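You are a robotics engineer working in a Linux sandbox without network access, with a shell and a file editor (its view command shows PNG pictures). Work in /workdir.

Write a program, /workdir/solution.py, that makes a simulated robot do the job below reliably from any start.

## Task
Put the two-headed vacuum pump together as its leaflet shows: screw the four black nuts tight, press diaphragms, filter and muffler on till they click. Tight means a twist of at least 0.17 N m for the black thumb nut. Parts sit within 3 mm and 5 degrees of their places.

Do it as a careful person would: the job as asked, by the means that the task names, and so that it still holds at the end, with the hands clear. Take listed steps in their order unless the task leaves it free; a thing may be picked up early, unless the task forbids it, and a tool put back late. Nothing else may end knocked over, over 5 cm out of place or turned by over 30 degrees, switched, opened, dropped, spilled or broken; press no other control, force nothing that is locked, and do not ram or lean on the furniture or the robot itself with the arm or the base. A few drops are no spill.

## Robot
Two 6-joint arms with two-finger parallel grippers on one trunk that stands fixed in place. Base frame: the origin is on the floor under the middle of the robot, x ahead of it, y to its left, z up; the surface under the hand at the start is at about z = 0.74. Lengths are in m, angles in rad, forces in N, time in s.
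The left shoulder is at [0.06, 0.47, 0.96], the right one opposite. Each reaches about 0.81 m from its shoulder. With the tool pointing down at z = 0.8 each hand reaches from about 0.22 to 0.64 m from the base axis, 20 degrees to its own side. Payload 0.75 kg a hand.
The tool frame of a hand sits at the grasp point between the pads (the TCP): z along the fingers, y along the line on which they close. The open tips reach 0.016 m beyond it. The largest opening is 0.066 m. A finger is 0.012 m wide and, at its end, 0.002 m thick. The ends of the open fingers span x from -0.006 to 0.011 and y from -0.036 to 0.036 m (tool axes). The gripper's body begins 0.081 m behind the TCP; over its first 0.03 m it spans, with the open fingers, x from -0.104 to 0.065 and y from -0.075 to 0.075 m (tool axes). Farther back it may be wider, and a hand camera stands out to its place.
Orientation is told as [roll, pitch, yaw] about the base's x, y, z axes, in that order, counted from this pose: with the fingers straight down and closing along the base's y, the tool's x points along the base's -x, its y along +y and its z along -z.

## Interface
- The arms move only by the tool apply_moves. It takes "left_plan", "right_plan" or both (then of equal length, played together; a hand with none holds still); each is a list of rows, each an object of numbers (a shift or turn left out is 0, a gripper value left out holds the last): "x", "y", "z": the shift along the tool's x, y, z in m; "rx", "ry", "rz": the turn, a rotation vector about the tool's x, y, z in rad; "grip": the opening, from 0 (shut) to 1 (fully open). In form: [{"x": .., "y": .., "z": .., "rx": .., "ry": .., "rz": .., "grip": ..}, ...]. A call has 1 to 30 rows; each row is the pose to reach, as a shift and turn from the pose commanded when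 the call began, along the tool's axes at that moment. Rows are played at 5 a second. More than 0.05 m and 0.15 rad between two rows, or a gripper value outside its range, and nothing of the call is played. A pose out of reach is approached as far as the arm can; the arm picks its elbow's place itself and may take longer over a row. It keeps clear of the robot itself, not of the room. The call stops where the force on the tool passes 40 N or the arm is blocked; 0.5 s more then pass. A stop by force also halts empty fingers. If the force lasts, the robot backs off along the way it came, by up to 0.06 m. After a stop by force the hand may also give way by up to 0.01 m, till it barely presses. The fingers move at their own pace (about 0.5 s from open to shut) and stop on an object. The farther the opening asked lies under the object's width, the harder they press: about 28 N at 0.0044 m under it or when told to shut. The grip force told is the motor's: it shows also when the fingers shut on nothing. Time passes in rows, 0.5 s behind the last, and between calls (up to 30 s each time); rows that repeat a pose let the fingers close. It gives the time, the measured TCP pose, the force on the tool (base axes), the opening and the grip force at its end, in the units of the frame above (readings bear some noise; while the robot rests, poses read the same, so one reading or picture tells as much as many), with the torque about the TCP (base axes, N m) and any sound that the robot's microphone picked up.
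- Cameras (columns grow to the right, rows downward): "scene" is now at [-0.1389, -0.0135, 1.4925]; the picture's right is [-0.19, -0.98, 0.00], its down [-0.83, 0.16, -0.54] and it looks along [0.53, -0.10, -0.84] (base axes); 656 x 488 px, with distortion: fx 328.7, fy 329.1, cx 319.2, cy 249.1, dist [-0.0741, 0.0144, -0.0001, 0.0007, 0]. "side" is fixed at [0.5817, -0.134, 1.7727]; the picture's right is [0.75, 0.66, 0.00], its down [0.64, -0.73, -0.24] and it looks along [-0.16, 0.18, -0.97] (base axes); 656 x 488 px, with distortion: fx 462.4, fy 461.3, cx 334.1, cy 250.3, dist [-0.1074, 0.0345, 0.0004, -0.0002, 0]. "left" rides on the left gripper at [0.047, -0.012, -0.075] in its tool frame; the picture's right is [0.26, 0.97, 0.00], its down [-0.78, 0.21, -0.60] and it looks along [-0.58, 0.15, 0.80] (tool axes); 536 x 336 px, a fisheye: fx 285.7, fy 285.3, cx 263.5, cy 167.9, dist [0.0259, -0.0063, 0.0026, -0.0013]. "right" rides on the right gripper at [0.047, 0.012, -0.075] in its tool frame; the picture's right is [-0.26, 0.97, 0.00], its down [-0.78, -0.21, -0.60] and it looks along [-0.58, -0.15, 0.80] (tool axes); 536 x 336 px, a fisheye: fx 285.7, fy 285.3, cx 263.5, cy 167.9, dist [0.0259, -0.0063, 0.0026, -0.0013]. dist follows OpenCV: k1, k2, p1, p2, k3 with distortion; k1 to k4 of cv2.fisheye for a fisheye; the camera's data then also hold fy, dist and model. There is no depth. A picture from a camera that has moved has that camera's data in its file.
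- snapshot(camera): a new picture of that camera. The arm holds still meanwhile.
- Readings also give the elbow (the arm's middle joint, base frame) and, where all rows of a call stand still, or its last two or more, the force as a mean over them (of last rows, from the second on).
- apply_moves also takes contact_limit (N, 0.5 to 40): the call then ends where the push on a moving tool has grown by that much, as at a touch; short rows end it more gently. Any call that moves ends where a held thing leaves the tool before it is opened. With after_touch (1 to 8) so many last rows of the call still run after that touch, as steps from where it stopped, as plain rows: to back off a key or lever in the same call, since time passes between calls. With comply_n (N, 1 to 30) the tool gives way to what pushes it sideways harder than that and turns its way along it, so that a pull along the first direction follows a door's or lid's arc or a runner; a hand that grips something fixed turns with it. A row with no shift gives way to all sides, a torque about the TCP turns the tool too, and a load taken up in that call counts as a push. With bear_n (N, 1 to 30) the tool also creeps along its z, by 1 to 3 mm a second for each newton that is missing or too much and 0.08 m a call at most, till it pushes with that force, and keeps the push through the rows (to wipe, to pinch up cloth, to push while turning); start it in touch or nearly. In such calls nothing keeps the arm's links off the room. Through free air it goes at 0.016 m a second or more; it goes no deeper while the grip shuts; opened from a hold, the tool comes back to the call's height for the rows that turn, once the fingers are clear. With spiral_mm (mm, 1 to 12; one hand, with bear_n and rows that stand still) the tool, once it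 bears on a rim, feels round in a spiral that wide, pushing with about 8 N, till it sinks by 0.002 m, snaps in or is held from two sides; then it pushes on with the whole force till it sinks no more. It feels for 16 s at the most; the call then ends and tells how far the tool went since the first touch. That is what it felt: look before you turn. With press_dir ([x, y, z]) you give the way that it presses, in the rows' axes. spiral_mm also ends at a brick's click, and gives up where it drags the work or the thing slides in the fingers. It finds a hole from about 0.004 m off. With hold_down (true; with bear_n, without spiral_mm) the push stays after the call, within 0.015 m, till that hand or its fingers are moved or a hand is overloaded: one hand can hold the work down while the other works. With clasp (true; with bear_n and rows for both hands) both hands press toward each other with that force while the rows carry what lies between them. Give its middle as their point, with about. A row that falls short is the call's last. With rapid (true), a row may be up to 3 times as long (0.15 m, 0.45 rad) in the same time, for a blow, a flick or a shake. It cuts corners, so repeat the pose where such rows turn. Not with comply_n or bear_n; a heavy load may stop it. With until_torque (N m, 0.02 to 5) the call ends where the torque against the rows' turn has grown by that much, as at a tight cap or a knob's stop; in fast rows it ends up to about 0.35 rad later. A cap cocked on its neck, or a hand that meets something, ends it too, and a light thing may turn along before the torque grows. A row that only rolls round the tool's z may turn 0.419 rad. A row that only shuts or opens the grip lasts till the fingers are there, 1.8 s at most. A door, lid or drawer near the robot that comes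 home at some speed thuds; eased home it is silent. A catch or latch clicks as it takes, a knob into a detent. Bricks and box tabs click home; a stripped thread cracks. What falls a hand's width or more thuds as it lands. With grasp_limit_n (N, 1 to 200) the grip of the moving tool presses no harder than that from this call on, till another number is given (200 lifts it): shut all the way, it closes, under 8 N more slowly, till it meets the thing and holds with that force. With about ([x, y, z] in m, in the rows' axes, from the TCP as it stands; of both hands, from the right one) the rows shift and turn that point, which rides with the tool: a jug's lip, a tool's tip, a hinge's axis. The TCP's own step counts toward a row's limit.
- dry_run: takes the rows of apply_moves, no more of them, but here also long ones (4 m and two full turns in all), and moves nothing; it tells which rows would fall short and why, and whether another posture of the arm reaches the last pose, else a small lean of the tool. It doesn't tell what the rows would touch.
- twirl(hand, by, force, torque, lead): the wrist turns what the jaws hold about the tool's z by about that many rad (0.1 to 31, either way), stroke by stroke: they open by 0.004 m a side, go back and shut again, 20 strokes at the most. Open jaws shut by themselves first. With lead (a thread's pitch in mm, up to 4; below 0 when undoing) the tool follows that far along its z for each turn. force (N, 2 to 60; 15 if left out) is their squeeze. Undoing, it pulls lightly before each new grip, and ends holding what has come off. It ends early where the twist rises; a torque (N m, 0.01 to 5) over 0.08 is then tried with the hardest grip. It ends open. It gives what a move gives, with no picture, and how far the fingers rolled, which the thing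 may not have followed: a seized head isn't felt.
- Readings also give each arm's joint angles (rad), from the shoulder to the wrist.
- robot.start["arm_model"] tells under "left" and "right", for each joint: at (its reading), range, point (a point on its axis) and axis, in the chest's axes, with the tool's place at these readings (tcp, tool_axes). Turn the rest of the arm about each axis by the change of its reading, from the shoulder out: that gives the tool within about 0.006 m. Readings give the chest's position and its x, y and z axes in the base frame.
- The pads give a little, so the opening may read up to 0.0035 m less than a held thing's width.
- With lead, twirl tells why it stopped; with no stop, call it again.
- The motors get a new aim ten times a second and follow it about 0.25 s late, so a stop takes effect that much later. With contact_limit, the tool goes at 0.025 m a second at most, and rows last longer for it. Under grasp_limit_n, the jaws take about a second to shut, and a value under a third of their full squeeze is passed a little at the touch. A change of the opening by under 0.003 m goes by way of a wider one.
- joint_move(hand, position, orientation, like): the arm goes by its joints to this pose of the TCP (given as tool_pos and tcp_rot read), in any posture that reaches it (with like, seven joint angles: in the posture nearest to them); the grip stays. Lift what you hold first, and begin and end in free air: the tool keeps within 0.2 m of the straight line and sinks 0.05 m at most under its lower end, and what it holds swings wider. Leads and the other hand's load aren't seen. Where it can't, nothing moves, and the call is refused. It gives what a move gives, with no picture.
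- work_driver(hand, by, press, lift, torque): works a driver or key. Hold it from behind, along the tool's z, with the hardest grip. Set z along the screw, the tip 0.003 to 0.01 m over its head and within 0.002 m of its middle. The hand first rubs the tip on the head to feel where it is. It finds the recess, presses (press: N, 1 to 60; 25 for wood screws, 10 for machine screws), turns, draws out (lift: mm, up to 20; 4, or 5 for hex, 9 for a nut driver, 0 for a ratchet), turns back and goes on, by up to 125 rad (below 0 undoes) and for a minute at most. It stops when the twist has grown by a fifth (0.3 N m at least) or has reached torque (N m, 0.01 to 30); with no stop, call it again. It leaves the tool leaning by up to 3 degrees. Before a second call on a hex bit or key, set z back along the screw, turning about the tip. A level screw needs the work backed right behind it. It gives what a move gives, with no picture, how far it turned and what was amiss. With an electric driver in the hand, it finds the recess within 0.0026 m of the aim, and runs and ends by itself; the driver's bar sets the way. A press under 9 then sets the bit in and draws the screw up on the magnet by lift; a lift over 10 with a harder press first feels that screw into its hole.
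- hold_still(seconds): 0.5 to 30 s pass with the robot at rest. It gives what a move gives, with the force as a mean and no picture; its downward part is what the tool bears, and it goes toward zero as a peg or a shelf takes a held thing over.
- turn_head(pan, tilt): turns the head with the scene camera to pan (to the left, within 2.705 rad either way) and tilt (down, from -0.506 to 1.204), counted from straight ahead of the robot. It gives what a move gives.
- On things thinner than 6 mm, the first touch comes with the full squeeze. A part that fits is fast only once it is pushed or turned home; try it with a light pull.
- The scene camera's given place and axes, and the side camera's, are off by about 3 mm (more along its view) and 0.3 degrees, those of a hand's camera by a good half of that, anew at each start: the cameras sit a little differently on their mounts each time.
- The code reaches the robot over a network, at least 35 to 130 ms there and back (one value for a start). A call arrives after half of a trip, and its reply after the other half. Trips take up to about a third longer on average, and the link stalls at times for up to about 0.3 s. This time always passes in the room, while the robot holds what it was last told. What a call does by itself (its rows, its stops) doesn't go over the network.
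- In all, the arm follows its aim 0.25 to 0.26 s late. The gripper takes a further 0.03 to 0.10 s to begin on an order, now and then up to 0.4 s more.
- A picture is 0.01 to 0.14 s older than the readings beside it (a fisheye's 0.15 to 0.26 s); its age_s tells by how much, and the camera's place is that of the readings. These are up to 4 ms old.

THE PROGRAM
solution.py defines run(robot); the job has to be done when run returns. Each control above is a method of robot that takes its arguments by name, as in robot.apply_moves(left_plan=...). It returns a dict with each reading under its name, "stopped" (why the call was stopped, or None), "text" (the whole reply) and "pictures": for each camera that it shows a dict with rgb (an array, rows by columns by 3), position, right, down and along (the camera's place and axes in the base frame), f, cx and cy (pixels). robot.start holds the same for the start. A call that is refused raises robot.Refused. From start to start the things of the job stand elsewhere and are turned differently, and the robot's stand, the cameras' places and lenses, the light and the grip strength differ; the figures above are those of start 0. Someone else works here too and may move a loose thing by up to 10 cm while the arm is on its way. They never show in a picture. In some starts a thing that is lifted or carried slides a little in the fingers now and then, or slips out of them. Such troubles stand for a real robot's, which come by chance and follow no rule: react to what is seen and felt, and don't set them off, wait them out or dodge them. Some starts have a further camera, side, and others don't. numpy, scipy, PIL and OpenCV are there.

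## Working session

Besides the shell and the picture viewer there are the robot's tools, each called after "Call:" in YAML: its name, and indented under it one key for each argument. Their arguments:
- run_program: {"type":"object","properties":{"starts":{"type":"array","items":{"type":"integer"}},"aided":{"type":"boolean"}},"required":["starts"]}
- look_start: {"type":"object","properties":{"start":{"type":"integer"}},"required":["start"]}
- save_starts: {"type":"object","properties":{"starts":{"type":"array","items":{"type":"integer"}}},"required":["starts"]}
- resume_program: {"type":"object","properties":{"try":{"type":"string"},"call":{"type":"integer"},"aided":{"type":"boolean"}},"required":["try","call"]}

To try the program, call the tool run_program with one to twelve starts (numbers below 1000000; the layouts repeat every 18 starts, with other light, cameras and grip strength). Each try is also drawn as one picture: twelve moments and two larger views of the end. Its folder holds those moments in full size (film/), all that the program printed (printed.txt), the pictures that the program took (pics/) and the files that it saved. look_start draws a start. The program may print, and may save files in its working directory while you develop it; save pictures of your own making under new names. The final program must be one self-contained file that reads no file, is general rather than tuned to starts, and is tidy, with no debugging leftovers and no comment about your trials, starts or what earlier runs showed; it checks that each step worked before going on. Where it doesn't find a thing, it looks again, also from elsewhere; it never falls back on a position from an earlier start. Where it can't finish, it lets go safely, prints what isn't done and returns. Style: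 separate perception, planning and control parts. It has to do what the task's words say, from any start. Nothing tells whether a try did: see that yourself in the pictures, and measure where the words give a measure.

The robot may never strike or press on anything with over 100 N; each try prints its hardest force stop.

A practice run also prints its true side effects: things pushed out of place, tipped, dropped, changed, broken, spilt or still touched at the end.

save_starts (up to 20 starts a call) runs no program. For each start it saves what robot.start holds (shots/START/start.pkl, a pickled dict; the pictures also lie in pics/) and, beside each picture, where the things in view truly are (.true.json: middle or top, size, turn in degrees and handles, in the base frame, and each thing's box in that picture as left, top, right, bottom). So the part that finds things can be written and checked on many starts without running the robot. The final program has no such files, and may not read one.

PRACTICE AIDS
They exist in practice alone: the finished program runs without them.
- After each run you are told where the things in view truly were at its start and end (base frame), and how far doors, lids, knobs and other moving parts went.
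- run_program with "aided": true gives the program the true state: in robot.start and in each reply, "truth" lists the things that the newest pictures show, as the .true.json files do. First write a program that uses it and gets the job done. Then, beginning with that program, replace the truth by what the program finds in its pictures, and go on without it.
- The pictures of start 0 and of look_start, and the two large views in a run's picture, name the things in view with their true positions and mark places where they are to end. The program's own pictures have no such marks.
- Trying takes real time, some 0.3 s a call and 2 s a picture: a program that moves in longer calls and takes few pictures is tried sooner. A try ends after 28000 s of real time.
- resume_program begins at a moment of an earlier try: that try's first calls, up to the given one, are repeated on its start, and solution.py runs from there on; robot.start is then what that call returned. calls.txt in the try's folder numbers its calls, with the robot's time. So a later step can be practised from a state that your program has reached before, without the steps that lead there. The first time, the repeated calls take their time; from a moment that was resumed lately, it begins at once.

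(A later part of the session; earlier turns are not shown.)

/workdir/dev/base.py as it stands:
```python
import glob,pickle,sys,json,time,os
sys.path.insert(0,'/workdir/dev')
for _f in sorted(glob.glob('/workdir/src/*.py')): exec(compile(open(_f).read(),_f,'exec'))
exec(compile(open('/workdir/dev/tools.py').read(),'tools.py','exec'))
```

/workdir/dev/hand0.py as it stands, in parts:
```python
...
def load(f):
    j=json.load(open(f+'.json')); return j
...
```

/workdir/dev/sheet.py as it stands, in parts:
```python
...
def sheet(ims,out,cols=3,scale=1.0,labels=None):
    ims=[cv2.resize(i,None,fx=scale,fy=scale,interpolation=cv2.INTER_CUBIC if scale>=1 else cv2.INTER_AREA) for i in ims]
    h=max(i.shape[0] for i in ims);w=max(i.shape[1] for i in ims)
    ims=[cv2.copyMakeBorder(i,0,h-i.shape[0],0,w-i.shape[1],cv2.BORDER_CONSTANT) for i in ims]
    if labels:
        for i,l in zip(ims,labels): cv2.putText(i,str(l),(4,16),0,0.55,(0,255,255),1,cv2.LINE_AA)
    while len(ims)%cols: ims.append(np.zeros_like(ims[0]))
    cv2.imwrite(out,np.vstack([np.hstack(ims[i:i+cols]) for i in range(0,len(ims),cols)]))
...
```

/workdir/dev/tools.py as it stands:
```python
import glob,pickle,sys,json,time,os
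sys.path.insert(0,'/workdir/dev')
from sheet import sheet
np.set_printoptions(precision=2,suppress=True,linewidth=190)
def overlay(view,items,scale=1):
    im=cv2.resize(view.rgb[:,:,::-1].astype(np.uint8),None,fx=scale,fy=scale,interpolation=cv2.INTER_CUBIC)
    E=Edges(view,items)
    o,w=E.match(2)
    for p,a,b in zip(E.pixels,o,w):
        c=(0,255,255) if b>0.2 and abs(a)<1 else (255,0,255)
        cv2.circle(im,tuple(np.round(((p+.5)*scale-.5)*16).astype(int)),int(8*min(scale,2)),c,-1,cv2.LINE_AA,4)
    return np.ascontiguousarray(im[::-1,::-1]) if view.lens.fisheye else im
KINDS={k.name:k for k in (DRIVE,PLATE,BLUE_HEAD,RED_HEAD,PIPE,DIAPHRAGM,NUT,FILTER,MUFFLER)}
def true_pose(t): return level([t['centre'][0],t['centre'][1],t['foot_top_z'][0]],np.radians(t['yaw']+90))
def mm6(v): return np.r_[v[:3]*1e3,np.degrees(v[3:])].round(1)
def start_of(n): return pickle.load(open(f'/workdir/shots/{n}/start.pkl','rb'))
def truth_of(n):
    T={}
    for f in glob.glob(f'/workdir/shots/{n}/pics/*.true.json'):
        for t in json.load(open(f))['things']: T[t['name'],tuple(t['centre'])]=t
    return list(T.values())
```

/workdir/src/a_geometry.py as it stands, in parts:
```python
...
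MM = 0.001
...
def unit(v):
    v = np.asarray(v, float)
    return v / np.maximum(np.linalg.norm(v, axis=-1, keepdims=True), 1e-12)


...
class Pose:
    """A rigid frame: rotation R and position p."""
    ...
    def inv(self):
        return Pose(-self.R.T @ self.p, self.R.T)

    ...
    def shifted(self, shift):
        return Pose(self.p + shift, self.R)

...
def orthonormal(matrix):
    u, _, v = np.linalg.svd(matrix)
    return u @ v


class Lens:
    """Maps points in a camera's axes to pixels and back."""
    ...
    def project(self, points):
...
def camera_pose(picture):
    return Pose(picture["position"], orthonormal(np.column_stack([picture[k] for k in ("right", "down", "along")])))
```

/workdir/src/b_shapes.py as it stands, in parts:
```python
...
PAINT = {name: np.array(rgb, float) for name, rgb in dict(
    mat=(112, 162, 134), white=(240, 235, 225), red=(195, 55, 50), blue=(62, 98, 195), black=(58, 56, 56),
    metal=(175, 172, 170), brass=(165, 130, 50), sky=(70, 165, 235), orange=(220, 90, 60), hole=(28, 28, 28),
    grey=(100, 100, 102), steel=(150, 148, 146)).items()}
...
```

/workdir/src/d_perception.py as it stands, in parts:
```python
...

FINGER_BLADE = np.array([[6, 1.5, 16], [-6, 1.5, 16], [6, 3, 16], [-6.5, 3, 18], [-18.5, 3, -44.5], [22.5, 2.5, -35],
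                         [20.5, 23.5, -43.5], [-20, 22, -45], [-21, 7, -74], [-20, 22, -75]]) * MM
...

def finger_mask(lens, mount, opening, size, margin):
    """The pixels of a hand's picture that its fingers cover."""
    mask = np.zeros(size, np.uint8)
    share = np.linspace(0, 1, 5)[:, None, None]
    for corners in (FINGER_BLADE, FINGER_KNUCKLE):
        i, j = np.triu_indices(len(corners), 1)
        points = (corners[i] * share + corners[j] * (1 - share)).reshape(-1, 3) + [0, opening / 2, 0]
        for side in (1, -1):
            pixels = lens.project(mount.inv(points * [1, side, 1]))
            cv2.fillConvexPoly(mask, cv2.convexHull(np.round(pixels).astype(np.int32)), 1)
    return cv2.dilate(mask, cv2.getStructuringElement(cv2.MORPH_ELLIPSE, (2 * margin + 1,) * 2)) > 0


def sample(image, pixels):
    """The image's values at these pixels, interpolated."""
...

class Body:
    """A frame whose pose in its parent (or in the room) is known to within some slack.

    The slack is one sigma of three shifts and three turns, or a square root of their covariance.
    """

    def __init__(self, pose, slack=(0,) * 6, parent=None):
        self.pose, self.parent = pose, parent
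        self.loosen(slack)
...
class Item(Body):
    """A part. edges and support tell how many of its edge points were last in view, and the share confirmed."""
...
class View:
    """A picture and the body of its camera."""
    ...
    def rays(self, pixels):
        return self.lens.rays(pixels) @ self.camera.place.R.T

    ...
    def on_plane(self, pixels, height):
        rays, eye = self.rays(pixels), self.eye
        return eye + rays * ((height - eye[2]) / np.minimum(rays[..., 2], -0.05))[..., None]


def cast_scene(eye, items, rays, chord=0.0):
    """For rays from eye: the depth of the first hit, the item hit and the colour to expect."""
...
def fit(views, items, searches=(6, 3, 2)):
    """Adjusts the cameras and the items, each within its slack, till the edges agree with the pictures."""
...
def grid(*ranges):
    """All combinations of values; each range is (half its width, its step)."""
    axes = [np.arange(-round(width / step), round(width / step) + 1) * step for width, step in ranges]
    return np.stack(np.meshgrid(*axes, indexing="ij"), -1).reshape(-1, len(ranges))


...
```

View /workdir/dev/out/a.png

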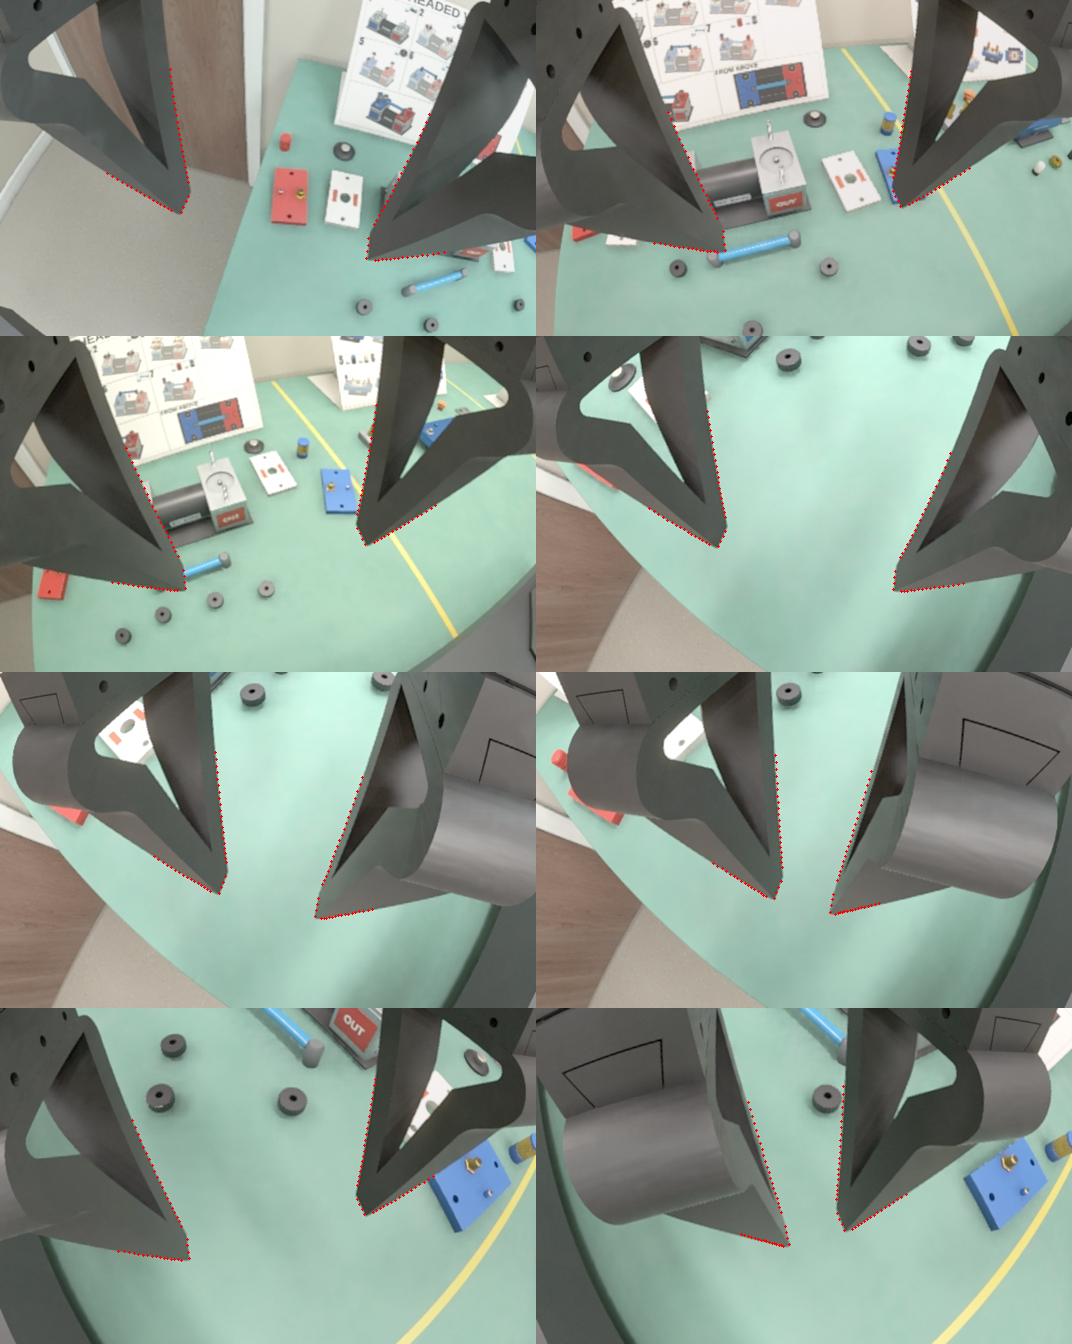

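```bash
cd /workdir/dev; cat > m5.py <<'E'
from base import *
def nominal(side):
    s=1 if side=='right' else -1
    return Pose([.0472,s*.0125,-.0754],orthonormal(np.array([[-s*.259,.966,0],[-.775,-s*.208,-.597],[-.577,-s*.153,.802]]).T))
SH=pickle.load(open('lines2.pkl','rb'))[1]; D=[]
for n in(12,6):
    for s,p,w in pickle.load(open(f'../runs/012_start{n}/fingers.pkl','rb')):
        g=p['rgb'].astype(int); green=(g[...,1]-g[...,0]>25)|(g.max(2)>170)|(g[...,2]-g[...,0]>40)
        grey=(g.max(2)-g.min(2)<14)&(g.max(2)<130)
        if n==12 or w>.06: D.append((nominal(s).shifted(SH[n,s]),p,w,green,grey))
L=Lens(D[0][1])
V=np.array([[9,0,16.5],[-1,0,16.3],[9,1.5,16.3],[-21.5,5,-45],[22,3,-35],[21,22,-41],[-21,22,-45],[-22,7,-75],[-22,22,-75]],float)
W=np.array([[19,3,-34],[19,24,-34],[24,3,-40],[24,24,-40],[25,3,-48],[25,24,-48],[21,3,-75],[21,22,-75],[-20,5,-75],[-20,22,-75],[0,3,-35],[0,22,-35]],float)
def mask(mt,w,V,W):
    im=np.zeros((336,536),np.uint8); mi=mt.inv
    for sg in(1,-1):
        for X in (V,W):
            i,j=np.triu_indices(len(X),1); t=np.linspace(0,1,5)[:,None,None]
            P=(X[i]*t+X[j]*(1-t)).reshape(-1,3)*MM; P[:,1]=sg*(P[:,1]+w/2)
            U=L.project(mi(P)); cv2.fillConvexPoly(im,cv2.convexHull(np.round(U).astype(np.int32)),1)
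    return im>0
x0=np.r_[V.ravel(),W.ravel()]
near=[cv2.dilate(mask(d[0],d[2],V,W).astype(np.uint8),np.ones((41,41)))>0 for d in D]
def cost(x):
    V=x[:27].reshape(-1,3);W=x[27:].reshape(-1,3);c=0
    for d,nr in zip(D,near):
        m=mask(d[0],d[2],V,W); c+=np.count_nonzero(d[4]&nr&~m)*3+np.count_nonzero(d[3]&m)
    return c+8*((x-x0)**2).sum()
x=x0.copy();c=cost(x)
for st in(2,2,2,1,1,1,.5,.5):
    for i in range(9,len(x)):
        for s in(st,-st):
            y=x.copy();y[i]+=s;k=cost(y)
            if k<c: x,c=y,k;break
    print(c,end=' ')
V=x[:27].reshape(-1,3);W=x[27:].reshape(-1,3);print(V.tolist(),W.tolist())
ims=[]
for d in [D[i] for i in(0,2,3,5,6,9)]:
    im=np.ascontiguousarray((255*(d[1]['rgb'][:,:,::-1]/255.)**0.6).astype(np.uint8))
    cv2.drawContours(im,cv2.findContours(mask(d[0],d[2],V,W).astype(np.uint8),0,1)[0],-1,(0,0,255),1); ims.append(np.ascontiguousarray(im[::-1,::-1]))
sheet(ims,'out/a.png',3,0.9)
E
time python3 m5.py
```

```text
125190.0 115865.0 115643.0 114915.0 113341.0 112952.0 112557.0 112147.0 [[9.0, 0.0, 16.5], [-1.0, 0.0, 16.3], [9.0, 1.5, 16.3], [-20.5, 5.0, -43.0], [22.0, 5.0, -34.5], [21.0, 24.5, -41.5], [-21.0, 22.0, -45.0], [-23.0, 9.0, -76.0], [-22.0, 22.0, -75.0]] [[16.5, 5.0, -32.5], [18.5, 24.0, -34.0], [21.0, 5.5, -40.0], [25.5, 28.5, -42.0], [23.5, 6.0, -46.5], [28.0, 26.0, -50.5], [17.0, 7.0, -69.0], [21.0, 24.0, -74.0], [-20.0, 7.0, -75.0], [-20.0, 22.0, -75.0], [0.0, 5.0, -35.0], [0.0, 22.0, -35.0]]
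real	0m6.858s
user	0m6.962s
sys	0m0.064s
```

View /workdir/dev/out/a.png

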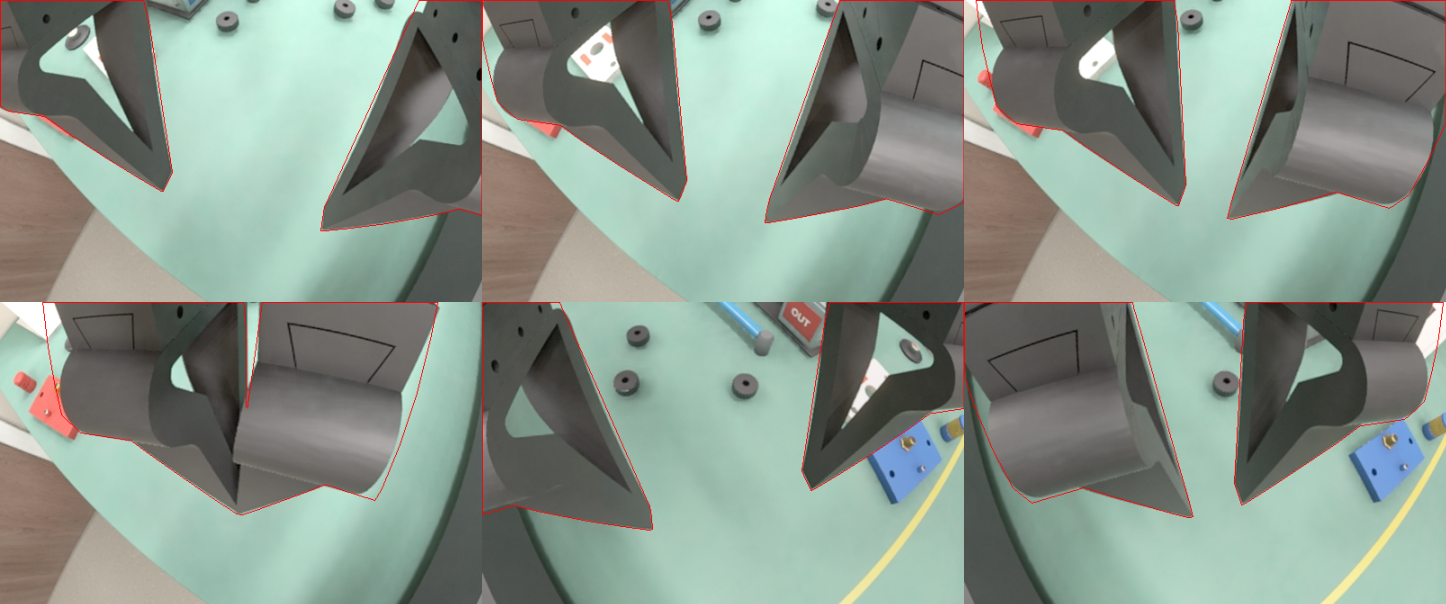

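```bash
cd /workdir; python3 - <<'E'
import re
s=open('src/d_perception.py').read()
a=s.index('FINGER_BLADE'); b=s.index('def finger_mask')
s=s[:a]+'''FINGER_BLADE = np.array([[9, 0, 16.5], [-1, 0, 16.3], [9, 1.5, 16.3], [-20.5, 5, -43], [22, 5, -34.5],
                         [21, 24.5, -41.5], [-21, 22, -45], [-23, 9, -76], [-22, 22, -75]]) * MM
FINGER_KNUCKLE = np.array([[16.5, 5, -32.5], [18.5, 24, -34], [21, 5.5, -40], [25.5, 28.5, -42], [23.5, 6, -46.5],
                           [28, 26, -50.5], [17, 7, -69], [21, 24, -74], [-20, 7, -75], [-20, 22, -75]]) * MM
FINGER_EDGES = (((-2.4, 0.3, 11.7), (-15.6, 3.7, -27.3), (-1, 0, 0), 20),
                ((9.4, 2.3, 13.7), (15.4, 12.1, -13.5), (1, 0, 0), 16),
                ((1.0, 0.0, 16.2), (8.0, 0.2, 16.7), (0, 0, 1), 4))


'''+s[b:]
a=s.index('class Body:')
s=s[:a]+'''def find_mount(pictures, mount, opening):
    """Where a hand's camera truly sits on the tool, from the outline of the dark, open fingers in its pictures."""
    lens = Lens(pictures[0])
    points, along, outward = np.hstack([
        (np.linspace(a, b, n) * MM + [0, opening / 2, 0], [np.subtract(b, a)] * n, [out] * n) * np.array([1, side, 1])
        for a, b, out, n in FINGER_EDGES for side in (1, -1)])
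    images = [cv2.GaussianBlur(picture["rgb"].max(2).astype(np.float32), (0, 0), 0.8) for picture in pictures]
    for width, step, gap in ((7 * MM, 1 * MM, 3.0), (1 * MM, 0.2 * MM, 1.2)):
        pixels, ahead, outside = [lens.project(mount.inv(points + 1e-4 * unit(d))) for d in (0 * along, along, outward)]
        normal = unit(ahead - pixels)[:, ::-1] * [1, -1]
        normal *= gap * np.sign(np.sum((outside - pixels) * normal, 1, keepdims=True))
        shifts = grid(*[(width, step)] * 3)
        pixels = lens.project(mount.inv(points - shifts[:, None]))
        score = sum(np.clip(sample(image, pixels + normal) - sample(image, pixels - normal), 0, 70).sum(1)
                    for image in images)
        mount = mount.shifted(shifts[score.argmax()])
    return mount


'''+s[a:]
open('src/d_perception.py','w').write(s)
E
cd dev; cat > col.py <<'E'
from base import *
SH=pickle.load(open('lines2.pkl','rb'))[1]
C={}
for n in(0,9,10,13):
    S=pickle.load(open(f'../runs/011_start{n}/survey.pkl','rb')); st=start_of(n)
    for side,i in(('left',1),('right',6)):
        m=Pose(S[i][3],S[i][4]); t=time.time(); f=find_mount([st['pictures'][side],S[i][1]],m,.066)
        print(n,side,(f.p*1e3).round(1),((np.array([.0472,.0125*(1 if side=='right' else -1),-.0754])+SH[n,side])*1e3).round(1),time.time()-t)
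    items=[Item(KINDS[t['name']],true_pose(t)) for t in truth_of(n) if t['name'] in KINDS]
    for e in S:
        if e[0]=='scene':
            v=View(e[1],Body(camera_pose(e[1]),[.003]*3+[.005]*3)); fit([v],items)
        else: v=View(e[1],Body(Pose(e[5],e[6])),finger_mask(Lens(e[1]),Pose(e[3],e[4]),e[2],(336,536),40))
        g=v.smooth; mat=(g[...,1]>1.2*g[...,0])&(g[...,1]>g[...,2])&(g[...,1]>50); med=np.median(g[mat],0)
        if e is S[0] or e is S[1] or e is S[2]: print(e[0],med,mat.mean())
        g=g*PAINT['mat']/med
        yy,xx=np.nonzero(v.clear); U=np.c_[xx,yy].astype(float); rays=v.rays(U)
        d,own,col=cast_scene(v.eye,items,rays)
        key=np.zeros(g.shape[:2],np.float32); key[yy,xx]=col@[1,7,31]
        flat=(cv2.erode(key,np.ones((3,3)))==cv2.dilate(key,np.ones((3,3))))[yy,xx]
        P=v.on_plane(U,.74); ok=(own>=0)|((P[:,0]>.3)&(P[:,0]<.7)&(abs(P[:,1])<.28))
        for c in np.unique(col,axis=0):
            sel=flat&ok&(col==c).all(1); C.setdefault((e[0]=='scene',)+tuple(c.round().astype(int).tolist()),[]).append(g[yy[sel],xx[sel]])
for k in sorted(C):
    X=np.vstack(C[k])
    if len(X)<8: continue
    s=X.sum(1); nm=[n+x for n,p in PAINT.items() for x,f in(('',1),('-side',.6),('-curve',.85)) if np.abs(p*f-k[1:]).max()<1]
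    print(k[0],nm,len(X),'mean',np.percentile(s/3,[3,50,97]).round(),'r',np.percentile(X[:,0]/s,[3,50,97]),'g',np.percentile(X[:,1]/s,[3,50,97]),'b',np.percentile(X[:,2]/s,[3,50,97]))
E
python3 col.py
```

```text
0 left [ 49.7 -11.9 -77.3] [ 49.8 -12.1 -76.9] 0.0910196304321289
0 right [ 47.4  13.2 -75.7] [ 47.4  13.4 -75.2] 0.07214856147766113
scene [139.42 190.72 160.48] 0.16121988704518192
left [141.52 186.38 158.91] 0.35903629175550816
left [134.17 178.9  151.89] 0.28813521677327647
9 left [ 46.4 -11.5 -76.4] [ 46.5 -11.6 -76.3] 0.06213808059692383
9 right [ 44.6  11.6 -75.2] [ 44.7  11.8 -75.1] 0.05492711067199707
scene [ 95.83 146.36 130.48] 0.1872219862055178
left [110.77 166.07 152.56] 0.3803860163468372
left [103.6  157.95 144.36] 0.30165578358208955
10 left [ 43.7  -9.8 -72.2] [ 43.8 -10.2 -72.3] 0.0564579963684082
10 right [ 44.3  12.1 -74.9] [ 44.2  12.1 -74. ] 0.054761648178100586
scene [113.78 162.14 142.95] 0.1526045831667333
left [113.28 169.61 152.8 ] 0.3693585643212509
left [102.36 155.77 139.86] 0.29215529495380244
13 left [ 46.4 -12.2 -73.3] [ 46.2 -12.2 -73. ] 0.05525541305541992
13 right [ 45.7  13.3 -77.5] [ 45.4  13.6 -76.7] 0.05396914482116699
scene [ 93.73 145.42 131.41] 0.17068797481007597
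left [117.85 179.2  163.17] 0.37918110341151384
left [105.31 161.95 147.2 ] 0.2847703447050462
False ['hole'] 1871 mean [  8.  87. 131.] r [0.07 0.34 0.82] g [0.11 0.36 0.39] b [0.07 0.3  0.65]
False ['black-side'] 5160 mean [23. 43. 75.] r [0.24 0.28 0.35] g [0.35 0.39 0.42] b [0.29 0.33 0.34]
False ['blue-side'] 18839 mean [ 43.  67. 137.] r [0.13 0.15 0.29] g [0.32 0.33 0.36] b [0.36 0.52 0.54]
False ['black-curve'] 104830 mean [ 25.  69. 145.] r [0.29 0.34 0.35] g [0.34 0.34 0.37] b [0.31 0.32 0.34]
False ['black'] 74432 mean [ 14.  54. 101.] r [0.31 0.34 0.35] g [0.33 0.34 0.36] b [0.31 0.32 0.34]
False ['grey-side'] 1592 mean [39. 62. 89.] r [0.27 0.3  0.32] g [0.35 0.36 0.39] b [0.32 0.33 0.35]
False ['sky-curve'] 8442 mean [100. 150. 204.] r [0.13 0.16 0.25] g [0.35 0.37 0.38] b [0.39 0.46 0.5 ]
False ['blue'] 32423 mean [120. 141. 166.] r [0.17 0.2  0.25] g [0.31 0.32 0.33] b [0.43 0.49 0.52]
False [] 67270 mean [ 46.  87. 116.] r [0.27 0.31 0.33] g [0.35 0.37 0.39] b [0.31 0.32 0.35]
False ['brass-side'] 3234 mean [ 50.  79. 111.] r [0.33 0.45 0.63] g [0.33 0.39 0.41] b [0.04 0.15 0.31]
False ['grey'] 3583 mean [ 74. 119. 154.] r [0.3  0.33 0.34] g [0.34 0.35 0.36] b [0.32 0.33 0.34]
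False ['mat'] 946633 mean [ 99. 137. 165.] r [0.27 0.27 0.28] g [0.39 0.4  0.4 ] b [0.32 0.33 0.33]
False ['red-side'] 17853 mean [ 47.  66. 135.] r [0.39 0.58 0.66] g [0.19 0.23 0.33] b [0.15 0.19 0.28]
False ['steel-curve'] 6342 mean [ 76. 179. 244.] r [0.32 0.34 0.35] g [0.34 0.34 0.35] b [0.3  0.32 0.33]
False ['white-side'] 3643 mean [ 71. 116. 165.] r [0.32 0.34 0.35] g [0.35 0.36 0.38] b [0.3  0.3  0.31]
False ['steel'] 46118 mean [ 70. 150. 200.] r [0.33 0.34 0.34] g [0.34 0.34 0.35] b [0.31 0.32 0.33]
False ['brass'] 136 mean [ 66. 116. 209.] r [0.33 0.44 0.59] g [0.29 0.36 0.39] b [0.07 0.2  0.35]
False ['metal'] 83827 mean [119. 178. 216.] r [0.33 0.34 0.34] g [0.34 0.34 0.35] b [0.31 0.32 0.33]
False ['red'] 31764 mean [ 93. 113. 146.] r [0.49 0.63 0.68] g [0.18 0.2  0.27] b [0.14 0.17 0.24]
False ['orange'] 1130 mean [112. 128. 156.] r [0.47 0.55 0.58] g [0.26 0.27 0.29] b [0.17 0.19 0.23]
False ['white'] 32842 mean [210. 245. 282.] r [0.32 0.35 0.36] g [0.34 0.34 0.35] b [0.3  0.31 0.33]
True ['hole'] 46 mean [57. 74. 98.] r [0.31 0.33 0.35] g [0.36 0.37 0.38] b [0.29 0.3  0.31]
True ['blue-side'] 378 mean [ 40.  71. 143.] r [0.09 0.15 0.27] g [0.32 0.33 0.35] b [0.39 0.52 0.56]
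True ['black-curve'] 1853 mean [ 21.  66. 133.] r [0.3  0.33 0.35] g [0.34 0.35 0.37] b [0.31 0.32 0.34]
True ['black'] 1221 mean [13. 41. 68.] r [0.3  0.34 0.34] g [0.33 0.34 0.37] b [0.31 0.32 0.34]
True ['grey-side'] 58 mean [38. 57. 75.] r [0.25 0.3  0.31] g [0.35 0.37 0.39] b [0.33 0.34 0.36]
True ['sky-curve'] 237 mean [127. 160. 190.] r [0.17 0.2  0.23] g [0.36 0.36 0.37] b [0.4  0.43 0.46]
True ['blue'] 1108 mean [116. 124. 130.] r [0.17 0.18 0.2 ] g [0.31 0.31 0.32] b [0.48 0.51 0.52]
True [] 181 mean [ 75.  88. 115.] r [0.27 0.3  0.35] g [0.34 0.37 0.38] b [0.3  0.33 0.37]
True ['brass-side'] 59 mean [ 64.  85. 110.] r [0.39 0.42 0.45] g [0.37 0.39 0.41] b [0.15 0.19 0.23]
True ['grey'] 33 mean [ 96. 110. 119.] r [0.31 0.32 0.33] g [0.34 0.35 0.36] b [0.33 0.33 0.34]
True ['mat'] 58387 mean [ 95. 127. 144.] r [0.27 0.27 0.28] g [0.39 0.4  0.4 ] b [0.32 0.33 0.33]
True ['red-side'] 453 mean [ 38.  66. 134.] r [0.43 0.56 0.67] g [0.19 0.25 0.31] b [0.14 0.19 0.26]
True ['steel'] 668 mean [109. 152. 170.] r [0.33 0.34 0.34] g [0.34 0.34 0.35] b [0.32 0.32 0.33]
True ['metal'] 1442 mean [151. 169. 188.] r [0.33 0.34 0.34] g [0.34 0.34 0.35] b [0.32 0.32 0.32]
True ['red'] 1257 mean [83. 89. 93.] r [0.59 0.65 0.67] g [0.18 0.19 0.22] b [0.15 0.16 0.19]
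True ['white'] 1855 mean [203. 227. 261.] r [0.32 0.35 0.36] g [0.34 0.34 0.35] b [0.3  0.3  0.34]
```

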